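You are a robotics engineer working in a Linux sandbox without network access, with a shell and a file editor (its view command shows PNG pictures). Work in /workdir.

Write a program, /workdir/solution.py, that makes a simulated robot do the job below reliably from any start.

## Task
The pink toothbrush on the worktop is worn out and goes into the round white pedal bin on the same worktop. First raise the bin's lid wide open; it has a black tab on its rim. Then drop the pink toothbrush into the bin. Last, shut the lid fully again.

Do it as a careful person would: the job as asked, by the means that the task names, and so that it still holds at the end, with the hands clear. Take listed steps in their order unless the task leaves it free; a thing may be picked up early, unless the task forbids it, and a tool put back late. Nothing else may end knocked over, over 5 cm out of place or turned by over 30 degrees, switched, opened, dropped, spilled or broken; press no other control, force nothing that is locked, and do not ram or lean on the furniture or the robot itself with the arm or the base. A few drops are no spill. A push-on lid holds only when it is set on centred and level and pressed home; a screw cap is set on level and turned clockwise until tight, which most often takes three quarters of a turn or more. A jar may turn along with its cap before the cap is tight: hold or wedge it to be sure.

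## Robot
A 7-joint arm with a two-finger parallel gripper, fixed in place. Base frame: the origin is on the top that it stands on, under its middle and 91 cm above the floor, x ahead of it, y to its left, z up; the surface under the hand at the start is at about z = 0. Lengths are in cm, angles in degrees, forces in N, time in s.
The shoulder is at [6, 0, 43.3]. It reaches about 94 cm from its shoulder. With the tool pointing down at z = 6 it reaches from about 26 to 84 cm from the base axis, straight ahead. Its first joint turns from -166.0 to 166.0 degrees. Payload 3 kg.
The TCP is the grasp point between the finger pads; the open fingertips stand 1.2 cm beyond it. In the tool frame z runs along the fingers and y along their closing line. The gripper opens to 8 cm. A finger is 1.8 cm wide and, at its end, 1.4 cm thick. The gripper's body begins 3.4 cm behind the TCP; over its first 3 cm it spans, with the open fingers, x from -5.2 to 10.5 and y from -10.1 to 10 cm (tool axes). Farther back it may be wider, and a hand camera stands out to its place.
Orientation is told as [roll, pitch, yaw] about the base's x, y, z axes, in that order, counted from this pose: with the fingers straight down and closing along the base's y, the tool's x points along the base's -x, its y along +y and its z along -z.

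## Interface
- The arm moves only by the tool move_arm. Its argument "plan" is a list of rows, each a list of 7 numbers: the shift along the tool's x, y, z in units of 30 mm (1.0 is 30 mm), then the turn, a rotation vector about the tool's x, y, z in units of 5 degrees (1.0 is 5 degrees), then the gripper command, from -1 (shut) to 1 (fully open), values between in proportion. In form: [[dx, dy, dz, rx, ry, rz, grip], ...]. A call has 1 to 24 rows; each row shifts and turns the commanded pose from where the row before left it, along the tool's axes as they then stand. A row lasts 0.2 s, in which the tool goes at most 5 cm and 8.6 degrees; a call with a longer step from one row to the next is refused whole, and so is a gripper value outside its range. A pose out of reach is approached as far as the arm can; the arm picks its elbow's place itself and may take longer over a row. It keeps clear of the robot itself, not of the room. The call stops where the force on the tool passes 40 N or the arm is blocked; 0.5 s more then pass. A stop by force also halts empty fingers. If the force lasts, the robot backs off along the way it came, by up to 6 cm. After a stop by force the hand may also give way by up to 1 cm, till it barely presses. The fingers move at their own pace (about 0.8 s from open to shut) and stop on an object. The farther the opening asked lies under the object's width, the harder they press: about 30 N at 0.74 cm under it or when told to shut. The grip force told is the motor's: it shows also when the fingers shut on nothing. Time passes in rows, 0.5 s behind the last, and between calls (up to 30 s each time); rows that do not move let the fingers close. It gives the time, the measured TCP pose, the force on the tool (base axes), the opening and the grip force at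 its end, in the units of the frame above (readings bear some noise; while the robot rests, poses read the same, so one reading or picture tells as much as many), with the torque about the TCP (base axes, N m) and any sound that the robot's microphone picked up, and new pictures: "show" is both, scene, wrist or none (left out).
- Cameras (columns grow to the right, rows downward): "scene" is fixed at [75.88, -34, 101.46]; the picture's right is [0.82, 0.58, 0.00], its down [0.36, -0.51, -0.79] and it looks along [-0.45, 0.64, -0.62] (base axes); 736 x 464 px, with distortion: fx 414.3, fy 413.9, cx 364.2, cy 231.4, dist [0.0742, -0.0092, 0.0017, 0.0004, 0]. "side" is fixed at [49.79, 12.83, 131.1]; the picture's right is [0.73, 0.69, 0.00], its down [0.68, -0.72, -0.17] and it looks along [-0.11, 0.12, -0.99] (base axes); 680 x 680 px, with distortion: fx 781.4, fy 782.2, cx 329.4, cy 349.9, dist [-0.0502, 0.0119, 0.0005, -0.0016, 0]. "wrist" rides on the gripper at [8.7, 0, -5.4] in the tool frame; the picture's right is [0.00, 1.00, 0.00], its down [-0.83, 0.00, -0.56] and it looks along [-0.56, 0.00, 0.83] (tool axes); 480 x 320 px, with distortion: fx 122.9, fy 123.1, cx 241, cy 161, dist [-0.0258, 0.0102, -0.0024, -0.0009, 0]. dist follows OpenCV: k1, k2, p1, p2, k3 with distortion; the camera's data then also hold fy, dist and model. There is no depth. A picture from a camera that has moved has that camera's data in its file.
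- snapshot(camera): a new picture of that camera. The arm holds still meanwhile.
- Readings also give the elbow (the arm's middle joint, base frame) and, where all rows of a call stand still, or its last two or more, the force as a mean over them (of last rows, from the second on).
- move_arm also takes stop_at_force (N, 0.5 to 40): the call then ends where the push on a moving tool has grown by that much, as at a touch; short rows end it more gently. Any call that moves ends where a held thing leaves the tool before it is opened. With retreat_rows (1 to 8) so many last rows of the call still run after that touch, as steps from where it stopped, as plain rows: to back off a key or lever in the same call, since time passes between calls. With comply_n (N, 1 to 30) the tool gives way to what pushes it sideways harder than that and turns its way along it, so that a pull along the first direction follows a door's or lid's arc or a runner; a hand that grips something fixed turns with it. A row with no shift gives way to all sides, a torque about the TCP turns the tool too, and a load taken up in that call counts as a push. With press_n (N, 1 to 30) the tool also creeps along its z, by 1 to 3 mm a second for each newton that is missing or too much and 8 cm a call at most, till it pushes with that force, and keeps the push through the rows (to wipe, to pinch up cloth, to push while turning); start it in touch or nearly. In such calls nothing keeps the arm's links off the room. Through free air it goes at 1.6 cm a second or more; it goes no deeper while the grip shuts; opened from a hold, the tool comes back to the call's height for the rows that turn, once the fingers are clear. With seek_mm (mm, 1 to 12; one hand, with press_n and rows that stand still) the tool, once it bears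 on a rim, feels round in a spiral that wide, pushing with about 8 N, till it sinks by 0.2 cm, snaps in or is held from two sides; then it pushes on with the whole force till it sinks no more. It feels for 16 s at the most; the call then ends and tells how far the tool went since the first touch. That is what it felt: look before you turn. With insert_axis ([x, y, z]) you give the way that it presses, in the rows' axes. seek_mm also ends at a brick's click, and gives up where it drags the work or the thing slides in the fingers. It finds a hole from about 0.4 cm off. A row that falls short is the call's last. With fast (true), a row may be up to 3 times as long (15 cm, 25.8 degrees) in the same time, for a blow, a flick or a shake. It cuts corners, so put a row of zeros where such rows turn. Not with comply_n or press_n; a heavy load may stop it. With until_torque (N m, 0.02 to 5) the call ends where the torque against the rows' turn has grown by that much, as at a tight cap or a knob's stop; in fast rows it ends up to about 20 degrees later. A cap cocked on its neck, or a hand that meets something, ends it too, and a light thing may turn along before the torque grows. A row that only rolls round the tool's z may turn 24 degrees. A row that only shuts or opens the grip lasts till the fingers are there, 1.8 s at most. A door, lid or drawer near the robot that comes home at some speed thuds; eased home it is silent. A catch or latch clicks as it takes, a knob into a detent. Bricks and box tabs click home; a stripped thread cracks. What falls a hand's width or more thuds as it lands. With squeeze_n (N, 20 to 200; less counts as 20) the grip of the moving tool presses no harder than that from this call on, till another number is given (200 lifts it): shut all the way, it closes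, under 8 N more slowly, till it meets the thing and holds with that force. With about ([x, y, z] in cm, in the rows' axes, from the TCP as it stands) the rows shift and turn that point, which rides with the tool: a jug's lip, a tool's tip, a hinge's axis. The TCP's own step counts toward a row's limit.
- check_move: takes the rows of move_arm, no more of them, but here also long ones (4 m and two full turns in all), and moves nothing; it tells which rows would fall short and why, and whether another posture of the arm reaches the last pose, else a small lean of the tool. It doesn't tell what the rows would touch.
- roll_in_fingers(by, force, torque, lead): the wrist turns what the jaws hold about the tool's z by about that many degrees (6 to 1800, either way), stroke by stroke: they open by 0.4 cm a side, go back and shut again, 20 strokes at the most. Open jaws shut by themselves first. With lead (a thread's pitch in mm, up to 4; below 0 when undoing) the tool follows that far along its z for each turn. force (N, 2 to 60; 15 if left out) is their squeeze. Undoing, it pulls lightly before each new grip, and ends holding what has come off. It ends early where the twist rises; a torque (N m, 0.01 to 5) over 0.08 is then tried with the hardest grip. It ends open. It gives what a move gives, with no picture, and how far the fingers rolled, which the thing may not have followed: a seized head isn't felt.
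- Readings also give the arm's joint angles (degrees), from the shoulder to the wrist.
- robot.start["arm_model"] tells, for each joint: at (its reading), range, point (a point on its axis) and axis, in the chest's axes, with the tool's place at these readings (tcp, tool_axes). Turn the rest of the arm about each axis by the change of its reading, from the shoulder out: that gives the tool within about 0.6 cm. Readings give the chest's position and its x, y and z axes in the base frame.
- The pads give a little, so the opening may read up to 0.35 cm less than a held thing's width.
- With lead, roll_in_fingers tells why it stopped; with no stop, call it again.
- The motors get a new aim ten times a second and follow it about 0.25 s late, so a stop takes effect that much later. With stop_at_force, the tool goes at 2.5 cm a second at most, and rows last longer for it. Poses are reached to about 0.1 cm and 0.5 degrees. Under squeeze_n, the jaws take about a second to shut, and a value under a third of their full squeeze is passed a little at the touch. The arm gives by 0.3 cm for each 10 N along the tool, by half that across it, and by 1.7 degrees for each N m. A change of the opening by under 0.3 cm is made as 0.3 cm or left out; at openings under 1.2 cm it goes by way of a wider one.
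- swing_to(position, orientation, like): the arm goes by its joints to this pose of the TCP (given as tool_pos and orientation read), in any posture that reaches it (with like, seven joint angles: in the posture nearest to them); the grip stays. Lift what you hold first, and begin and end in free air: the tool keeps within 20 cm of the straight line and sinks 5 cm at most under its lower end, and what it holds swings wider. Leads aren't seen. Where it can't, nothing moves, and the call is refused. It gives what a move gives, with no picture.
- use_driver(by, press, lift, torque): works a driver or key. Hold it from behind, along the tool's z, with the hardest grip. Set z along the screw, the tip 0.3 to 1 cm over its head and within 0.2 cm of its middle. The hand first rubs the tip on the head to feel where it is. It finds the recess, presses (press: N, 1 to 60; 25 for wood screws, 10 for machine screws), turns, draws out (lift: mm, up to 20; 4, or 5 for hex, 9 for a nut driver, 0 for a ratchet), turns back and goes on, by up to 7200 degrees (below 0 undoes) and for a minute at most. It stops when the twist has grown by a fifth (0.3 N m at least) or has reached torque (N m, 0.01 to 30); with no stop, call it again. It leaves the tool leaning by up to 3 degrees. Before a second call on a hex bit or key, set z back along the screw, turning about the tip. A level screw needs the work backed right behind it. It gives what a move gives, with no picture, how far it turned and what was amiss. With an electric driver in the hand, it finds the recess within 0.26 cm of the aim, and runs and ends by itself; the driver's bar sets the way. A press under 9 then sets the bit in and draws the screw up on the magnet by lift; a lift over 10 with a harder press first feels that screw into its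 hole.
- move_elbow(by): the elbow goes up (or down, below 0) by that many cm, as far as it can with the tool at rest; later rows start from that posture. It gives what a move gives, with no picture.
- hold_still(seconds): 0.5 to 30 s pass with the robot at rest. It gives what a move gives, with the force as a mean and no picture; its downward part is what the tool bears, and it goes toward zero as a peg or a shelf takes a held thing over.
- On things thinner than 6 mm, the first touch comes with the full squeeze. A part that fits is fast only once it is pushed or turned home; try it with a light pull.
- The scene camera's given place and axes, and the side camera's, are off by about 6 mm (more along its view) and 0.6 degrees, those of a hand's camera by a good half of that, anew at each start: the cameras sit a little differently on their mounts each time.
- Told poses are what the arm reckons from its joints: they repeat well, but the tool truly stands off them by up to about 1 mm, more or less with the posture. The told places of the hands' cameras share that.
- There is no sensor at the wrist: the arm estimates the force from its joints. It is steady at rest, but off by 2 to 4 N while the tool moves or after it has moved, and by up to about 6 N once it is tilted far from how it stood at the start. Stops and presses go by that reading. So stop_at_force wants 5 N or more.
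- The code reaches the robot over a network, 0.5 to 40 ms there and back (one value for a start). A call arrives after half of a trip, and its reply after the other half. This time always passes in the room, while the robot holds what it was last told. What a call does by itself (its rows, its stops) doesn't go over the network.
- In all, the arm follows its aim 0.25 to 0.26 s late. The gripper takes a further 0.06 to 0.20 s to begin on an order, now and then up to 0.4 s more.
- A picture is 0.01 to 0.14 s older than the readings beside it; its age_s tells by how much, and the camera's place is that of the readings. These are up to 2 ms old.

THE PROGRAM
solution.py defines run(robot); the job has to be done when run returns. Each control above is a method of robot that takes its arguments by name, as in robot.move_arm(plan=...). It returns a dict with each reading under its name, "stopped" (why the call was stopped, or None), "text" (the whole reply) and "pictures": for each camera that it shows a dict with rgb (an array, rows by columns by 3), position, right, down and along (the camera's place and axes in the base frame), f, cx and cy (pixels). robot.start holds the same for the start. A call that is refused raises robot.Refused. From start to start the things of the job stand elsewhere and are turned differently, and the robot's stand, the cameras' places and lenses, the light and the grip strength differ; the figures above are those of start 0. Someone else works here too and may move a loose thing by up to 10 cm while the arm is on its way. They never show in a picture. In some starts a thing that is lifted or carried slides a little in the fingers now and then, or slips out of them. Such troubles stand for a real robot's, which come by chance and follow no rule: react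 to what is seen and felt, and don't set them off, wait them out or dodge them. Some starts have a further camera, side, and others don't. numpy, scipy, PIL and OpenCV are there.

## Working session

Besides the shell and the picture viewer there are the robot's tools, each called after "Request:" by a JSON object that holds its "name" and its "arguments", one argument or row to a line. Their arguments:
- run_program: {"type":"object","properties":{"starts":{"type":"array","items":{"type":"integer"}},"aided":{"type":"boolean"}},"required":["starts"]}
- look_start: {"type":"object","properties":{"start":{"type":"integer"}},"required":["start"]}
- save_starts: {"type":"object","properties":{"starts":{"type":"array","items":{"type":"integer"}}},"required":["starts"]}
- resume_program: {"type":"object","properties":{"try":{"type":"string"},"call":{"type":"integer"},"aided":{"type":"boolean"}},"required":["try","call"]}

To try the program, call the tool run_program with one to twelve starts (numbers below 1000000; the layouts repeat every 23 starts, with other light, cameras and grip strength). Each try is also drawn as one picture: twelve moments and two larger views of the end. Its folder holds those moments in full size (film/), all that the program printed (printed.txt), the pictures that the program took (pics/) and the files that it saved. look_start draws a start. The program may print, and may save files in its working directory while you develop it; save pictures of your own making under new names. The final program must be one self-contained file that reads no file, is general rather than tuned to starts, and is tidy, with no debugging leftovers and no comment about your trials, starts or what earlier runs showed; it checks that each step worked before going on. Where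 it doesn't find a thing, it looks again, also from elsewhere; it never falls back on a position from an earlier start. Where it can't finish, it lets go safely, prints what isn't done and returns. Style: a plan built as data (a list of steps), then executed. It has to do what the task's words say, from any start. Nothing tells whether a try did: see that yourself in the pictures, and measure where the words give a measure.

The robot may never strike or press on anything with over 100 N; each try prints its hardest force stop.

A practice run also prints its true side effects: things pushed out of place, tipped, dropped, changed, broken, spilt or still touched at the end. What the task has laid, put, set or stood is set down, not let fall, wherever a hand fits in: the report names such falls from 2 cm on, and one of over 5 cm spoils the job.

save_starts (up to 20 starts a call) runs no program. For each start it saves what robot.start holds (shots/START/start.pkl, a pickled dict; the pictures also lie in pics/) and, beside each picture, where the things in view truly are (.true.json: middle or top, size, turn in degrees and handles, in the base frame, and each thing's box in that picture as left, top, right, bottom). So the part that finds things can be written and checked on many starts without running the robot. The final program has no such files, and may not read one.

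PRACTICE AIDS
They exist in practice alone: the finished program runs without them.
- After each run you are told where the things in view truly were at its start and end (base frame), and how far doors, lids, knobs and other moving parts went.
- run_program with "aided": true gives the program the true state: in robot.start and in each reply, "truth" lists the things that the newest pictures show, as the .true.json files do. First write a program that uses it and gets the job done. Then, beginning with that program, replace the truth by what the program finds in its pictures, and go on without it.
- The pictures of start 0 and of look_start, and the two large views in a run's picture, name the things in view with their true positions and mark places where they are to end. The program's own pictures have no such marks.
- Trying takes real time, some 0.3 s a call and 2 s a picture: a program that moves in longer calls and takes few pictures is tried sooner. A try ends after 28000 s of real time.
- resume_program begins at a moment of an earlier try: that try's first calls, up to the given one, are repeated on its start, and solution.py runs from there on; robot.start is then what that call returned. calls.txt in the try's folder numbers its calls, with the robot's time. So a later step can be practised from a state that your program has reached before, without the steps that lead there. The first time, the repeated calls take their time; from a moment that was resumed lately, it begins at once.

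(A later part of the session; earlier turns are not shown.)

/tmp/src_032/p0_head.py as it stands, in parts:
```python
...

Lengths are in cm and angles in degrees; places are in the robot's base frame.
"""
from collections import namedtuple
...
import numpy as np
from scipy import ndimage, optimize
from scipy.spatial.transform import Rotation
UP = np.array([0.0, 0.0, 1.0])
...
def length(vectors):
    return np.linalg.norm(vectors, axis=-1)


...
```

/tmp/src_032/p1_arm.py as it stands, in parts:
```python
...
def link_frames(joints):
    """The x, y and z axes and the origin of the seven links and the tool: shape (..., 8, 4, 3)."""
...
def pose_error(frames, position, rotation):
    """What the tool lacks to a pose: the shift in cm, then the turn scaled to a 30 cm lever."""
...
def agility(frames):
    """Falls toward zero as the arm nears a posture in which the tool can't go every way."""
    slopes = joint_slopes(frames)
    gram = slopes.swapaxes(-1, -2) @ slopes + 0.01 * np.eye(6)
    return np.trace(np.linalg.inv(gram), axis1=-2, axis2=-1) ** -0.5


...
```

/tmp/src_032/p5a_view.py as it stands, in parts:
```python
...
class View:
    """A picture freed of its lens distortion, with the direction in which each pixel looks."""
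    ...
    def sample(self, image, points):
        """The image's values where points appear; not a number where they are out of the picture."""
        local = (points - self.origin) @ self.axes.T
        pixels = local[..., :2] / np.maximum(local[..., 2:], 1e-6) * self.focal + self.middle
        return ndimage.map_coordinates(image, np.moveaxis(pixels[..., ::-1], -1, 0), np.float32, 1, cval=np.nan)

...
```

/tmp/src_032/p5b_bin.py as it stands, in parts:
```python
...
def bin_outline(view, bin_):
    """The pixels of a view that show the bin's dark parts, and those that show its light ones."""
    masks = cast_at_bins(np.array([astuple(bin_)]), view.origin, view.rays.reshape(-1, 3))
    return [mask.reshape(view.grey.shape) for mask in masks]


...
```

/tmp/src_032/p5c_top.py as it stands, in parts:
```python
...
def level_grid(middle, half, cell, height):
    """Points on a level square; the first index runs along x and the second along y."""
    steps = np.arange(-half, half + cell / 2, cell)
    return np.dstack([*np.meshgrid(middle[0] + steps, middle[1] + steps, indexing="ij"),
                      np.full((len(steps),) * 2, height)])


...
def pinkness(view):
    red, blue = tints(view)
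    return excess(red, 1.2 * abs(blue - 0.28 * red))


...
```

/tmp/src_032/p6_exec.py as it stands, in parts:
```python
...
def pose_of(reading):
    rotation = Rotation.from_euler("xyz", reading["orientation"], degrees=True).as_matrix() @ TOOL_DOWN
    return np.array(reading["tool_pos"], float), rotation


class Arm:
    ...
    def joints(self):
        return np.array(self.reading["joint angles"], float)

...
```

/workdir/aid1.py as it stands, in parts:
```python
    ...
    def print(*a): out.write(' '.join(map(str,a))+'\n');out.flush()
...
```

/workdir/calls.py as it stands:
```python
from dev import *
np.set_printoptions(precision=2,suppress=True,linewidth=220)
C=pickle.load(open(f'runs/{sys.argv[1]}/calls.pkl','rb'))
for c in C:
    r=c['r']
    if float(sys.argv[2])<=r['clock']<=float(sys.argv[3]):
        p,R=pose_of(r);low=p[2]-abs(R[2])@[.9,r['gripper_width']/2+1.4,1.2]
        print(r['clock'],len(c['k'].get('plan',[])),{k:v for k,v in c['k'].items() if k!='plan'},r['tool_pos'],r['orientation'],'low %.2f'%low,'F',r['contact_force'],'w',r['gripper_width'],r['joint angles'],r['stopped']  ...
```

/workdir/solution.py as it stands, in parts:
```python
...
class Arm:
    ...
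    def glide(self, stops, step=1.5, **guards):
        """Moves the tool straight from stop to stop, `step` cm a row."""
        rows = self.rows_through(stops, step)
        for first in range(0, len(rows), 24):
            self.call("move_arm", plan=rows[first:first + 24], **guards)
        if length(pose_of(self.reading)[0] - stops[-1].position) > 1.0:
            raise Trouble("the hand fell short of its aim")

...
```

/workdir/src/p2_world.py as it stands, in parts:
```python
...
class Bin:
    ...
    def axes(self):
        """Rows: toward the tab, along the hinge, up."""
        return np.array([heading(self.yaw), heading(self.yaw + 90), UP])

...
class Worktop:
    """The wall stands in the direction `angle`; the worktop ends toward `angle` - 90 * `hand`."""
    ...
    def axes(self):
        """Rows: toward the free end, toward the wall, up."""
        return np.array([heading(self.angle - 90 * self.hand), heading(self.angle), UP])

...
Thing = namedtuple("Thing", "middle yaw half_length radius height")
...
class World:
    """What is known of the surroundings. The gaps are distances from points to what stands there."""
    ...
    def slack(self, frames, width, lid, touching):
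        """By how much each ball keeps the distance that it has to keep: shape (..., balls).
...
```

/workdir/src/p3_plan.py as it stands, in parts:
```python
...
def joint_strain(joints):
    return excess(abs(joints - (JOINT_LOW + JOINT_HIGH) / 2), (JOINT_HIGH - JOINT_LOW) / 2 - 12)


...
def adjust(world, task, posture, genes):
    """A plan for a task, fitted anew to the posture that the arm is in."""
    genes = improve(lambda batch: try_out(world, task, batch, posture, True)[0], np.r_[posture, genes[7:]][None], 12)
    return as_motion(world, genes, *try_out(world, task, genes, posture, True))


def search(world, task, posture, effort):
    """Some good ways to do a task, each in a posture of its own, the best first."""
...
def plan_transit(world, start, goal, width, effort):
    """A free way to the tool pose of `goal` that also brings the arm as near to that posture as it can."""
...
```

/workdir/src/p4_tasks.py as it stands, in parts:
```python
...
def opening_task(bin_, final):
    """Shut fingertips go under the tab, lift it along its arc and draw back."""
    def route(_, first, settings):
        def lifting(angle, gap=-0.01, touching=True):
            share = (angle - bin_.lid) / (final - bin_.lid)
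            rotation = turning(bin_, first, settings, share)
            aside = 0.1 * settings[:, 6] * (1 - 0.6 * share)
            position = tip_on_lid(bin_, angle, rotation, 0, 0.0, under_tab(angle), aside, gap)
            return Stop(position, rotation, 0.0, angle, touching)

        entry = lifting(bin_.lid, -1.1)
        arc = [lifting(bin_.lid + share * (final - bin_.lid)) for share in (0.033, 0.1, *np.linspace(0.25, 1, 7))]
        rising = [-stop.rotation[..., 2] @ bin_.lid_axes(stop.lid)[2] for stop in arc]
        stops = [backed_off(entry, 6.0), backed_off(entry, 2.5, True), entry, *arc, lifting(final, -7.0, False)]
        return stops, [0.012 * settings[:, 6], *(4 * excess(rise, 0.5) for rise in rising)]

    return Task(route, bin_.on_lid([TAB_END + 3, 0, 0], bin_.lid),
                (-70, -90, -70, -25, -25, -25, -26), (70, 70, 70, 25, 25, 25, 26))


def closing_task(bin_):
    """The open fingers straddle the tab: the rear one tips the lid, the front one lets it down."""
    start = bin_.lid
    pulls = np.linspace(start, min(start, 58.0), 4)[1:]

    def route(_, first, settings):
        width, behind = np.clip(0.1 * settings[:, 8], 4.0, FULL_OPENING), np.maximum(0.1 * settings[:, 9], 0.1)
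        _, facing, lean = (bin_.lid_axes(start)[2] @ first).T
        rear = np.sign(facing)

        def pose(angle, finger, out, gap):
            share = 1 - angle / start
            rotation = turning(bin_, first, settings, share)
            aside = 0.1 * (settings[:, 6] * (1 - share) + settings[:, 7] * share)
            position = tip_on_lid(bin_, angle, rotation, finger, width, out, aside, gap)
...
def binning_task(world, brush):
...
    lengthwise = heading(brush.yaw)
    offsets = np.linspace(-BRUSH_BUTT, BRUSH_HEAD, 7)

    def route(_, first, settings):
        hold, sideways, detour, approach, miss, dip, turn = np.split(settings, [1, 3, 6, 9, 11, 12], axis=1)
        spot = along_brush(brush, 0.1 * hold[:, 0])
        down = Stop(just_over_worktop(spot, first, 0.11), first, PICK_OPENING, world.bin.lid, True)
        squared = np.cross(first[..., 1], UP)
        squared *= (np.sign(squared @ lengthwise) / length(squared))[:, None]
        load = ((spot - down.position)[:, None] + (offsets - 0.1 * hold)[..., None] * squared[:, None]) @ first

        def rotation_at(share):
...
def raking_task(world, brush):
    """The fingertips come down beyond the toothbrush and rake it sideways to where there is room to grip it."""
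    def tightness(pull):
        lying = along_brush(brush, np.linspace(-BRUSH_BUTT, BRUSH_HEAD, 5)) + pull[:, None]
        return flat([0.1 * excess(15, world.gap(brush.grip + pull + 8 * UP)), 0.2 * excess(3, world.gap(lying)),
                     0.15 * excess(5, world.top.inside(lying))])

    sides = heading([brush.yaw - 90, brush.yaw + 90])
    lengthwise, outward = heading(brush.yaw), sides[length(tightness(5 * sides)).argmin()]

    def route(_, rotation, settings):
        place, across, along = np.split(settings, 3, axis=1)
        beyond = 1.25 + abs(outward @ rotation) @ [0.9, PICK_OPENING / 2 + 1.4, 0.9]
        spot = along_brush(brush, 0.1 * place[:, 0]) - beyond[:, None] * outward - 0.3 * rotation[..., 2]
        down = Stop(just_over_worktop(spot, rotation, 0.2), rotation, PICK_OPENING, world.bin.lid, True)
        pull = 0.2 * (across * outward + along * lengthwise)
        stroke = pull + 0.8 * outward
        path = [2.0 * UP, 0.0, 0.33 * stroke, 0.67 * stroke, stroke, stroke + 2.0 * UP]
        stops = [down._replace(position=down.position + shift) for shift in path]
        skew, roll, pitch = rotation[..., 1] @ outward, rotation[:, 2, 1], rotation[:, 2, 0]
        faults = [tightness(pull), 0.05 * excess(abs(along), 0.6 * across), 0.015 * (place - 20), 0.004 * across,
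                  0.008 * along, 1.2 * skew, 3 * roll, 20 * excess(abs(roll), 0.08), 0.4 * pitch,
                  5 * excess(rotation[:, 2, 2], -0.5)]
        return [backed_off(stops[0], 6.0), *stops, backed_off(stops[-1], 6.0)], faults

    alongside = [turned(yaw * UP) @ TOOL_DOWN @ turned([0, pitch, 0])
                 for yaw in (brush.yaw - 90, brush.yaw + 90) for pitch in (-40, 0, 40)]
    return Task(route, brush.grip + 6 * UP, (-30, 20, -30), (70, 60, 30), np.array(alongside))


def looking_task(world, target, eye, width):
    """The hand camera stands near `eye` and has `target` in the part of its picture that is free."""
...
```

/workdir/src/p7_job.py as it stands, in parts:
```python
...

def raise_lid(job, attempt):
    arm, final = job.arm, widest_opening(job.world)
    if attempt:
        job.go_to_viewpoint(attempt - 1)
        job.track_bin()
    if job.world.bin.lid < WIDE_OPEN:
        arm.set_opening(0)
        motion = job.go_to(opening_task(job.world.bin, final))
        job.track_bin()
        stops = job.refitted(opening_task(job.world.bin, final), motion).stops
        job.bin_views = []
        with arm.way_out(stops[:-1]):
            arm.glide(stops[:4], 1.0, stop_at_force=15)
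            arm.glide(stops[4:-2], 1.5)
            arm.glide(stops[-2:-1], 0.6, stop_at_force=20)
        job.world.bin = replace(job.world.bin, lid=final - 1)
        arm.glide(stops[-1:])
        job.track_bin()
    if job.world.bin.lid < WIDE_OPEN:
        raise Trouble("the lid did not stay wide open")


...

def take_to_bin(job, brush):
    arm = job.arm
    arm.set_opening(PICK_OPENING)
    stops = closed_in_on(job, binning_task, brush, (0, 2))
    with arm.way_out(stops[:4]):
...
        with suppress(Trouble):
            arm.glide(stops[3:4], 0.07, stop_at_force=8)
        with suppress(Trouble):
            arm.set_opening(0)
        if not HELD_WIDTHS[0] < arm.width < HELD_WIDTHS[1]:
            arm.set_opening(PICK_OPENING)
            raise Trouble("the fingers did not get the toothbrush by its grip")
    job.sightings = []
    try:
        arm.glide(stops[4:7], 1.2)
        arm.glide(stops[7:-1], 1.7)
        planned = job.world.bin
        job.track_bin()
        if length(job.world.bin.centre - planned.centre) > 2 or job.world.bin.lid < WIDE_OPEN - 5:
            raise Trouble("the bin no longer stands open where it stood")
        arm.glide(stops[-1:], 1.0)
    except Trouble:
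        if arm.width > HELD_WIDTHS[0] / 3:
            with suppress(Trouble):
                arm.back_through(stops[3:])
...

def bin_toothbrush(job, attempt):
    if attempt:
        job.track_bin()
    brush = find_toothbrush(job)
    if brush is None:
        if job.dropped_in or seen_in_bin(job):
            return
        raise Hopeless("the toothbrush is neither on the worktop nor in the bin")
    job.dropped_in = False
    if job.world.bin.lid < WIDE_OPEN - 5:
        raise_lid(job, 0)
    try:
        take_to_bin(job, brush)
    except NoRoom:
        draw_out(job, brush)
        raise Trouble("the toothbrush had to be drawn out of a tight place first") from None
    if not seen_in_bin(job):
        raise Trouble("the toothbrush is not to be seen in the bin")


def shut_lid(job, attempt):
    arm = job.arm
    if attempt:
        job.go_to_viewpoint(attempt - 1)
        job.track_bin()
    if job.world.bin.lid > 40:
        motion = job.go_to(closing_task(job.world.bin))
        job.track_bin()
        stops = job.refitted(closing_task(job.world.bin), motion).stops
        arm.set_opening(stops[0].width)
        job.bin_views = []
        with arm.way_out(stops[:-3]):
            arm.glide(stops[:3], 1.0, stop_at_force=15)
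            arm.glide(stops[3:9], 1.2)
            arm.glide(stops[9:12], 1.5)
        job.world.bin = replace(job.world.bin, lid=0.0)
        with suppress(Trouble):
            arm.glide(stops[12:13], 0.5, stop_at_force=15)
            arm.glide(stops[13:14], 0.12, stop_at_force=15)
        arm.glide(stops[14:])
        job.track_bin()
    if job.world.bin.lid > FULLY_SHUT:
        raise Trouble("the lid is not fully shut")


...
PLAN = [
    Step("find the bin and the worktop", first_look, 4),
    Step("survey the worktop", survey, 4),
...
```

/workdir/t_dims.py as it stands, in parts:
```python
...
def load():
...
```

```bash
cd /workdir; cut -c1-230 runs/037_start369/out.txt | sed -n 5,45p
```

```text
  51 top 119 [ 44.5   1.  -16.8  65.3]
  51 clutter [[37.0, 11.0, 19.0], [45.0, -35.0, 4.0], [34.0, -26.0, 4.0]] {'scene': array([ 0.4,  0.1, -0.2]), 'wrist': array([ 0.7, -0.1, -0.6])}
  51   sight 0 (array([32.6, -5.5]), '76 pink 0.23 head 0.085 d 66')
  51 final 91.0
  54      #9 [] [-1.1, 0.0, -1.2] w 0.0 [31.62, -30.59, 55.12] t 23.9
  66 plan opening way 1.00 slack 0.88 cost 0.34 [  2. -16.  12. 160. -98.  47.  33.] [-14.  14. -21.  -4.  10.   4.  10.]
  78 track 1 (58.5 -16.5 108.4 0.0) like 0.82 3
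  80   refit slack 0.88 cost 0.34
 101 track 3 (58.5 -16.6 108.4 90.6) like 0.83 1
 103   sight 4 (array([32.6, -5.3]), '76 pink 0.29 head 0.171 d 123')
 104   sight 5 None
 105      #32 [] [4.5, 2.9, -0.4] w 3.6 [59.33, -20.8, 61.46] t 62.8
 121 plan binning way 0.81 slack 0.48 cost 1.39 [-94.  35.  42. 163. -41.  12.  84.] [ -9.   0. -32.   4. -48. -30. -12.   5.   3.  -9.  23.  31. -42. -20.  40.]
 130   sight 6 (array([32.5, -5.4]), '76 pink 0.32 head 0.188 d 18')
 133   refit slack 0.47 cost 1.43
 134   sight 7 (array([32.5, -5.5]), '77 pink 0.32 head 0.200 d 13')
 136   refit slack 0.48 cost 1.53
 138      #48 [] [-0.8, -0.6, 0.4] w 1.39 [32.38, -6.16, 1.66] t 92.1
 147 track 8 (58.3 -16.5 109.6 90.7) like 0.85 2
 148      #54 ['heard: thud'] [1.0, -2.6, 0.5] w 3.6 [54.41, -16.25, 40.88] t 106.2
 159 plan_task RAISED there is no room for the hand 9s 108.6 [54.46, -16.44, 44.02] [28.6, 64.5, -122.3] 3.6 [1.2, -2.9, -1.7]
 159 PRINT drop the toothbrush into the bin: there is no room for the hand
 161 track 9 (58.3 -16.5 109.5 90.9) like 0.91 3
 163   sight 10 None
 163   sight 11 None
 166 plan_task RAISED there is no room for the hand 3s 108.6 [54.46, -16.44, 44.02] [28.6, 64.5, -122.3] 3.6 [1.2, -2.9, -1.7]
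 170 plan looking way 0.55 slack 0.99 cost 0.08 [-121.    6.   26.  126.   16.   94.   21.] []
 180   sight 12 None
 180   sight 13 None
 182 plan looking way 1.00 slack 0.99 cost 0.03 [-51. -25.  29. 121.  15.  94.  -2.] []
 188   sight 14 None
 189   sight 15 None
 191 plan looking way 1.00 slack 0.98 cost 0.03 [-52.  14.   7.  80.  -1. 100. -68.] []
 195   sight 16 None
 196   sight 17 None
 203 plan closing way 1.00 slack 0.84 cost 0.84 [ -6.  -4. -16.  96. -12.  63. -11.] [22. 48. 42. -3.  4. -9. 10. 14. 62.  8.]
 210 track 18 (58.0 -16.5 109.5 90.7) like 0.86 3
 211   refit slack 0.84 cost 0.83
 212      #104 [] [1.5, 0.9, 0.9] w 6.09 [61.52, -26.27, 67.31] t 179.8
 223 track 20 (58.4 -16.5 108.0 0.0) like 0.75 1
 224 plan looking way 1.00 slack 0.99 cost 0.01 [-13. -28. -22. 125. -12.  91. -24.] []
```

```bash
cd /workdir; python calls.py 037_start369 100 125 | cut -c1-220; cat > t_stuck.py <<'E'
from dev import *
np.set_printoptions(precision=2,suppress=True,linewidth=200)
S=pickle.load(open('runs/037_start369/shots.pkl','rb'));s=S[9];t,b,c=s['world'];q=np.array(s['reading']['joint angles'])
w=World(Worktop(*t),Bin(*b),[Thing(*x) for x in c]);fr=link_frames(q)
print(q,'agility',agility(fr),'strain',joint_strain(q),'slack',w.slack(fr,3.6,w.bin.lid,False).min())
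task=looking_task(w,w.bin.centre+25*UP,w.bin.centre+60*UP+4*w.bin.axes[0],3.6)
for effort in (1,2,3):
  for ideal in search(w,task,q,effort)[:3]:
    way=plan_transit(w,q,ideal.joints[0],3.6,effort);m=adjust(w,task,way.joints[-1],ideal.genes);F=link_frames(way.joints)
    print(effort,ideal.joints[0].round(),'way %.2f m %.2f'%(way.slack,m.slack),'ag %.1f@%d'%(agility(F).min(),agility(F).argmin()),'strain %.1f'%joint_strain(way.joints).max(),'balls %.2f'%w.slack(F,np.full(len(F),3.6),w.bin.lid,False).min(),'err %.2f'%abs(pose_error(F,np.array([s.position for s in way.stops]),np.array([s.rotation for s in way.stops]))).max())
E
python t_stuck.py
```

```text
100.9 24 {} [44.32, -18.9, 40.77] [11.4, 48.1, -115.9] low 39.04 F [-0.2, -1.8, -2.4] w 1.39 [-150.0, 50.3, 109.7, 150.2, 3.2, 44.1, 84.8] 
103.5 10 {} [54.39, -16.56, 44.01] [28.7, 64.6, -122.3] low 42.31 F [0.5, -2.2, -0.6] w 1.39 [-128.8, 59.0, 103.7, 153.3, 16.0, 3.2, 86.3] 
105.2 4 {} [54.41, -16.26, 40.88] [28.7, 64.6, -122.2] low 39.18 F [0.8, -2.6, 0.2] w 1.39 [-125.6, 61.2, 98.7, 154.2, 15.2, -0.1, 82.8] 
106.2 1 {} [54.41, -16.25, 40.88] [28.7, 64.6, -122.2] low 38.96 F [1.0, -2.6, 0.5] w 3.6 [-125.6, 61.2, 98.7, 154.2, 15.2, -0.1, 82.8] 
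107.7 0 {'seconds': 1.0} [54.41, -16.26, 40.88] [28.7, 64.6, -122.2] low 38.96 F [0.9, -2.7, 0.2] w 3.6 [-125.6, 61.2, 98.7, 154.2, 15.2, -0.1, 82.8] 
108.6 2 {} [54.46, -16.44, 44.02] [28.6, 64.5, -122.3] low 42.09 F [1.2, -2.9, -1.7] w 3.6 [-128.6, 58.8, 103.9, 153.2, 16.5, 3.1, 86.1] 
117.7 4 {} [53.88, -15.1, 45.82] [43.1, 58.0, -106.0] low 43.43 F [1.9, -1.1, 0.4] w 3.6 [-131.1, 57.9, 107.6, 155.0, 13.0, 2.9, 82.3] 
119.0 4 {} [53.24, -13.56, 47.31] [50.9, 50.3, -96.1] low 44.55 F [0.7, 0.6, -0.6] w 3.6 [-133.6, 56.6, 111.6, 156.7, 9.6, 3.0, 79.2] 
120.3 4 {} [52.5, -11.99, 48.49] [55.8, 41.7, -89.0] low 45.41 F [1.4, -1.8, -1.2] w 3.6 [-136.4, 55.5, 115.6, 158.6, 6.1, 2.8, 75.9] 
121.6 4 {} [51.61, -10.08, 49.44] [59.2, 32.8, -83.4] low 46.13 F [1.1, -2.3, -1.4] w 3.6 [-139.1, 54.8, 119.9, 161.1, 2.5, 1.7, 72.6] 
123.3 6 {} [50.43, -16.17, 44.67] [54.3, 31.2, -90.7] low 41.38 F [1.0, -0.5, 0.9] w 3.6 [-142.3, 52.0, 112.8, 160.5, 1.2, 2.6, 68.5] 
[-128.6   58.8  103.9  153.2   16.5    3.1   86.1] agility 8.728062731124929 strain [0. 0. 0. 0. 0. 0. 0.] slack 2.163665687028047
1 [-83.  -3.  57. 106.  12.  78.  59.] way 0.87 m 0.94 ag 4.7@35 strain 0.0 balls 2.46 err 0.00
2 [-82.  -3.  57. 106.  12.  78.  59.] way 0.16 m 0.97 ag 2.9@13 strain 0.0 balls 2.04 err 0.00
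3 [-82.  -3.  56. 106.  12.  78.  59.] way -3.37 m 0.97 ag 4.9@25 strain 0.0 balls -2.56 err 0.00
```

```bash
cd /workdir; cp -r src /tmp/src_037; python - <<'E'
def sub(f,a,b):
    s=open(f).read();assert s.count(a)==1,(f,a,s.count(a));open(f,'w').write(s.replace(a,b))
sub('src/p0_head.py','''Lengths are in cm and angles in degrees; places are in the robot's base frame.
''','''The bin, the worktop and the toothbrush are found in the pictures. Every motion is then planned for the whole
arm, clear of what was found. PLAN, at the end of the file, lists the steps of the job.

Lengths are in cm and angles in degrees; places are in the robot's base frame.
''')
f='src/p4_tasks.py'
sub(f,'''    """Shut fingertips go under the tab, lift it along its arc and draw back."""
''','''    """Shut fingertips go under the tab, lift it along its arc and draw back.

    Settings: the tool's turn on the way (six angles) and the tips' place across the tab (mm).
    """
''')
sub(f,'''    """The open fingers straddle the tab: the rear one tips the lid, the front one lets it down."""
''','''    """The open fingers straddle the tab: the rear one tips the lid, the front one lets it down.

    Settings: the tool's turn on the way (six angles), then in mm the tips' first and last place across
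    the tab, the fingers' opening and the rear tip's distance from the tab.
    """
''')
sub(f,'''    """The fingers come down astride the toothbrush's grip, lift it clear and carry it to the bin's mouth."""
''','''    """The fingers come down astride the toothbrush's grip, lift it clear and carry it to the bin's mouth.

    Settings: the place on the grip, the bends of the way, the place and depth of the release, the tool's turn.
    """
''')
sub(f,'''    """The fingertips come down beyond the toothbrush and rake it sideways to where there is room to grip it."""
''','''    """The fingertips come down beyond the toothbrush and rake it sideways to where there is room to grip it.

    Settings: the place along the toothbrush, and how far it is pulled across and along itself.
    """
''')
f='src/p7_job.py'
sub(f,'''def raise_lid(job, attempt):
''','''def raise_lid(job, attempt):
    """Lifts the lid by its tab, and checks that it stays wide open once the hand is off it."""
''')
sub(f,'''            arm.glide(stops[:4], 1.0, stop_at_force=15)
            arm.glide(stops[4:-2], 1.5)
            arm.glide(stops[-2:-1], 0.6, stop_at_force=20)
''','''            arm.glide(stops[:4], 1.0, stop_at_force=15)  # in under the tab
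            arm.glide(stops[4:-2], 1.5)  # up along the arc
            arm.glide(stops[-2:-1], 0.6, stop_at_force=20)  # gently, for the lid may meet the wall
''')
sub(f,'''def take_to_bin(job, brush):
''','''def take_to_bin(job, brush):
    """Picks the toothbrush up and lets it go over the bin's mouth; in case of trouble it is put back."""
''')
sub(f,'''        arm.glide(stops[4:7], 1.2)
        arm.glide(stops[7:-1], 1.7)
''','''        arm.glide(stops[4:7], 1.2)  # up and clear
        arm.glide(stops[7:-1], 1.7)  # over the bin
''')
sub(f,'''def bin_toothbrush(job, attempt):
''','''def bin_toothbrush(job, attempt):
    """Done when the toothbrush shows in the bin, or was let go over it and is nowhere on the worktop."""
''')
sub(f,'''def shut_lid(job, attempt):
''','''def shut_lid(job, attempt):
    """Lets the lid down by its tab, and checks that it lies shut."""
''')
sub(f,'''            arm.glide(stops[:3], 1.0, stop_at_force=15)
            arm.glide(stops[3:9], 1.2)
            arm.glide(stops[9:12], 1.5)
''','''            arm.glide(stops[:3], 1.0, stop_at_force=15)  # astride the tab
            arm.glide(stops[3:9], 1.2)  # tip the lid forward
            arm.glide(stops[9:12], 1.5)  # let it down
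''')
sub(f,'''        with suppress(Trouble):
            arm.glide(stops[12:13], 0.5, stop_at_force=15)
''','''        with suppress(Trouble):  # ease it home; a finger that meets the bin there does no harm
            arm.glide(stops[12:13], 0.5, stop_at_force=15)
''')
sub(f,'''        with suppress(Trouble):
            arm.glide(stops[3:4], 0.07, stop_at_force=8)
''','''        with suppress(Trouble):  # a touch on the worktop is as good as the last millimetre
            arm.glide(stops[3:4], 0.07, stop_at_force=8)
''')
E
python build.py; python - <<'E'
import ast,re,collections
src=open('/workdir/solution.py').read();tree=ast.parse(src)
print('lines',src.count('\n'),'long',[i+1 for i,l in enumerate(src.split('\n')) if len(l)>120],'trail',[i+1 for i,l in enumerate(src.split('\n')) if l!=l.rstrip()])
loads=collections.Counter(n.id for n in ast.walk(tree) if isinstance(n,ast.Name) and isinstance(n.ctx,ast.Load))
attrs=collections.Counter(n.attr for n in ast.walk(tree) if isinstance(n,ast.Attribute) and isinstance(n.ctx,ast.Load))
for n in ast.walk(tree):
    if isinstance(n,(ast.FunctionDef,ast.ClassDef)) and not loads[n.name] and not attrs[n.name]: print('unused def',n.name)
    if isinstance(n,(ast.Import,ast.ImportFrom)):
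        for a in n.names:
            if not loads[a.asname or a.name]: print('unused import',a.name)
    if isinstance(n,ast.Attribute) and isinstance(n.ctx,ast.Store) and not attrs[n.attr]: print('unused attr',n.attr)
for n in tree.body:
    if isinstance(n,ast.Assign):
        for x in ast.walk(n):
            if isinstance(x,ast.Name) and isinstance(x.ctx,ast.Store) and not loads[x.id]: print('unused global',x.id)
for f in ast.walk(tree):
    if isinstance(f,ast.FunctionDef):
        L={x.id for x in ast.walk(f) if isinstance(x,ast.Name) and isinstance(x.ctx,ast.Load)}
        for x in ast.walk(f):
            if isinstance(x,ast.Name) and isinstance(x.ctx,ast.Store) and x.id not in L and x.id!='_': print('unused local',f.name,x.id)
        for a in f.args.args:
            if a.arg not in L and a.arg not in('_','self'): print('unused arg',f.name,a.arg)
print(re.findall(r'.*\b(?:open\(|pickle|truth|trial|layout|debug|TODO).*',src))
E
sed -n '/^def raise_lid/,$p' solution.py
```

```text
lines 1475 long [] trail []
unused import optimize
unused def run
unused def __init__
unused def __init__
unused def __init__
unused global _
[]
def raise_lid(job, attempt):
    """Lifts the lid by its tab, and checks that it stays wide open once the hand is off it."""
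    arm, final = job.arm, widest_opening(job.world)
    if attempt:
        job.go_to_viewpoint(attempt - 1)
        job.track_bin()
    if job.world.bin.lid < WIDE_OPEN:
        arm.set_opening(0)
        motion = job.go_to(opening_task(job.world.bin, final))
        job.track_bin()
        stops = job.refitted(opening_task(job.world.bin, final), motion).stops
        job.bin_views = []
        with arm.way_out(stops[:-1]):
            arm.glide(stops[:4], 1.0, stop_at_force=15)  # in under the tab
            arm.glide(stops[4:-2], 1.5)  # up along the arc
            arm.glide(stops[-2:-1], 0.6, stop_at_force=20)  # gently, for the lid may meet the wall
        job.world.bin = replace(job.world.bin, lid=final - 1)
        arm.glide(stops[-1:])
        job.track_bin()
    if job.world.bin.lid < WIDE_OPEN:
        raise Trouble("the lid did not stay wide open")


def find_toothbrush(job):
    """The toothbrush on the worktop, sought from ever other places till its head is plain; or None."""
    seen = False
    for number in range(-1, len(VIEWPOINTS)):
        with suppress(NoRoom):
            if number >= 0:
                job.go_to_viewpoint(number)
            seen = any([job.spot_brush(camera) for camera in (*job.fixed_cameras, "wrist")])
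            if seen and job.known_brush()[1] < 0.06:
                grip = job.known_brush()[0].grip
                job.go_to_look(grip + 32 * UP + 6 * grip / length(grip), grip)
                job.spot_brush()
        if seen:
            return job.known_brush()[0]
    return None


def closed_in_on(job, make_task, brush, standoffs):
    """Comes down over the toothbrush, looking at it again at each stand-off; gives the stops to go on with."""
    motion = job.go_to(make_task(job.world, brush))
    with job.arm.way_out(motion.stops[:standoffs[-1] + 1]):
        for standoff in standoffs:
            job.arm.glide([motion.stops[standoff]])
            if not job.spot_brush():
                raise Trouble("the toothbrush is gone from its place")
            before, brush = brush, job.known_brush()[0]
            if not alike(before, brush, 2.5, 12) or heading(before.yaw) @ heading(brush.yaw) < 0:
                raise Trouble("the toothbrush lies otherwise than it did")
            motion = job.refitted(make_task(job.world, brush), motion)
    return motion.stops


def draw_out(job, brush):
    """Slides the toothbrush out of a place that is too tight to grip it in."""
    arm = job.arm
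    arm.set_opening(PICK_OPENING)
    stops = closed_in_on(job, raking_task, brush, (0,))
    job.sightings = []
    try:
        arm.glide(stops[1:2], 1.0, stop_at_force=12)
        arm.glide(stops[2:3], 0.2, stop_at_force=10)
        arm.glide(stops[3:6], 0.5, stop_at_force=25)
    finally:
        raised = stops[1]._replace(position=pose_of(arm.reading)[0] * [1, 1, 0] + stops[1].position * UP)
        arm.glide([raised, backed_off(raised, 6.0)])


def take_to_bin(job, brush):
    """Picks the toothbrush up and lets it go over the bin's mouth; in case of trouble it is put back."""
    arm = job.arm
    arm.set_opening(PICK_OPENING)
    stops = closed_in_on(job, binning_task, brush, (0, 2))
    with arm.way_out(stops[:4]):
        arm.glide([stops[2], backed_off(stops[3], 0.3)], 0.6, stop_at_force=12)
        with suppress(Trouble):  # a touch on the worktop is as good as the last millimetre
            arm.glide(stops[3:4], 0.07, stop_at_force=8)
        with suppress(Trouble):
            arm.set_opening(0)
        if not HELD_WIDTHS[0] < arm.width < HELD_WIDTHS[1]:
            arm.set_opening(PICK_OPENING)
            raise Trouble("the fingers did not get the toothbrush by its grip")
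    job.sightings = []
    try:
        arm.glide(stops[4:7], 1.2)  # up and clear
        arm.glide(stops[7:-1], 1.7)  # over the bin
        planned = job.world.bin
        job.track_bin()
        if length(job.world.bin.centre - planned.centre) > 2 or job.world.bin.lid < WIDE_OPEN - 5:
            raise Trouble("the bin no longer stands open where it stood")
        arm.glide(stops[-1:], 1.0)
    except Trouble:
        if arm.width > HELD_WIDTHS[0] / 3:
            with suppress(Trouble):
                arm.back_through(stops[3:])
            arm.set_opening(PICK_OPENING)
        arm.call("hold_still", seconds=1.5)
        if pose_of(arm.reading)[0][2] < stops[0].position[2]:
            arm.back_through(stops[:4])
        raise
    arm.set_opening(PICK_OPENING)
    job.dropped_in = True
    arm.call("hold_still", seconds=1.0)
    arm.glide(stops[-2:-1], 2.0)


def seen_in_bin(job):
    bin_ = job.world.bin
    job.go_to_look(bin_.centre + 60 * UP + 4 * bin_.axes[0], bin_.centre + 25 * UP)
    return lies_in_bin(job.track_bin(), job.world.bin)


def bin_toothbrush(job, attempt):
    """Done when the toothbrush shows in the bin, or was let go over it and is nowhere on the worktop."""
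    if attempt:
        job.track_bin()
    brush = find_toothbrush(job)
    if brush is None:
        if job.dropped_in or seen_in_bin(job):
            return
        raise Hopeless("the toothbrush is neither on the worktop nor in the bin")
    job.dropped_in = False
    if job.world.bin.lid < WIDE_OPEN - 5:
        raise_lid(job, 0)
    try:
        take_to_bin(job, brush)
    except NoRoom:
        draw_out(job, brush)
        raise Trouble("the toothbrush had to be drawn out of a tight place first") from None
    if not seen_in_bin(job):
        raise Trouble("the toothbrush is not to be seen in the bin")


def shut_lid(job, attempt):
    """Lets the lid down by its tab, and checks that it lies shut."""
    arm = job.arm
    if attempt:
        job.go_to_viewpoint(attempt - 1)
        job.track_bin()
    if job.world.bin.lid > 40:
        motion = job.go_to(closing_task(job.world.bin))
        job.track_bin()
        stops = job.refitted(closing_task(job.world.bin), motion).stops
        arm.set_opening(stops[0].width)
        job.bin_views = []
        with arm.way_out(stops[:-3]):
            arm.glide(stops[:3], 1.0, stop_at_force=15)  # astride the tab
            arm.glide(stops[3:9], 1.2)  # tip the lid forward
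            arm.glide(stops[9:12], 1.5)  # let it down
        job.world.bin = replace(job.world.bin, lid=0.0)
        with suppress(Trouble):  # ease it home; a finger that meets the bin there does no harm
            arm.glide(stops[12:13], 0.5, stop_at_force=15)
            arm.glide(stops[13:14], 0.12, stop_at_force=15)
        arm.glide(stops[14:])
        job.track_bin()
    if job.world.bin.lid > FULLY_SHUT:
        raise Trouble("the lid is not fully shut")


def stand_clear(job, attempt):
    job.go_to_viewpoint(attempt)


# Each step acts, checks its own outcome and raises Trouble if that is not as it should be.
Step = namedtuple("Step", "name action attempts")
PLAN = [
    Step("find the bin and the worktop", first_look, 4),
    Step("survey the worktop", survey, 4),
    Step("raise the lid wide open", raise_lid, 8),
    Step("drop the toothbrush into the bin", bin_toothbrush, 20),
    Step("shut the lid", shut_lid, 8),
    Step("take the hand clear", stand_clear, 3),
]


def carry_out(job, step):
    for attempt in range(step.attempts):
        try:
            step.action(job, attempt)
            job.world.leeway = USUAL_LEEWAY
            return True
        except Trouble as trouble:
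            print(f"{step.name}: {trouble}")
            if isinstance(trouble, Hopeless):
                break
            if isinstance(trouble, NoRoom):
                job.world.leeway = min(job.world.leeway + 0.15, MOST_LEEWAY)
    return False


def run(robot):
    job = Job(robot)
    for number, step in enumerate(PLAN):
        if not carry_out(job, step):
            with suppress(Trouble):
                job.arm.set_opening(max(job.arm.width, PICK_OPENING))
                if job.world:
                    stand_clear(job, 0)
            print("Not done:", "; ".join(left.name for left in PLAN[number:]))
            return
    print("Done: the toothbrush is in the bin and the lid is shut.")
```

```bash
cd /workdir; sed -i 's/from scipy import ndimage, optimize/from scipy import ndimage/' src/p0_head.py; cat > t_inbin.py <<'E'
from dev import *
import re
def stat(view,bin_):
    floor = level_grid(bin_.centre, 12, 0.4, 3.2)
    floor_pink = np.nan_to_num(view.sample(pinkness(view) * bin_outline(view, bin_)[0] * view.free, floor))
    streak = ndimage.gaussian_filter(floor_pink, 1.2) - ndimage.median_filter(floor_pink, 13)
    return np.sort(streak[length(floor - bin_.centre) < 12])[-15]
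if __name__=='__main__':
  R=[]
  for run in sorted(glob.glob('runs/'+sys.argv[1])):
    txt=open(run+'/out.txt').read();S=None
    for m in re.finditer(r'track (\d+) \((.*?)\).*\n.*inbin',txt):
        S=S or pickle.load(open(run+'/shots.pkl','rb'));s=S[int(m[1])];r=s['reading'];v=View(r['pictures']['wrist'],r,pose_of(r)[1]@s['error'])
        R.append((round(float(stat(v,Bin(*map(float,m[2].split())))),3),run[5:],int(m[1]),round(v.origin[2])))
  print(sorted(R)[:12] if len(R)>30 else R,len(R),np.median([r[0] for r in R]))
E
python t_inbin.py '03[1-7]*'
```

```text
[(0.077, '033_start323', 11, 60), (0.083, '031_start245', 11, 60), (0.104, '034_start331', 11, 60), (0.11, '034_start338', 11, 60), (0.111, '032_start263', 16, 60), (0.115, '037_start356', 9, 60), (0.117, '032_start316', 20, 60), (0.118, '036_start385', 11, 59), (0.12, '031_start242', 11, 59), (0.12, '035_start362', 11, 59), (0.121, '036_start365', 11, 59), (0.122, '033_start324', 11, 60)] 82 0.1385
```

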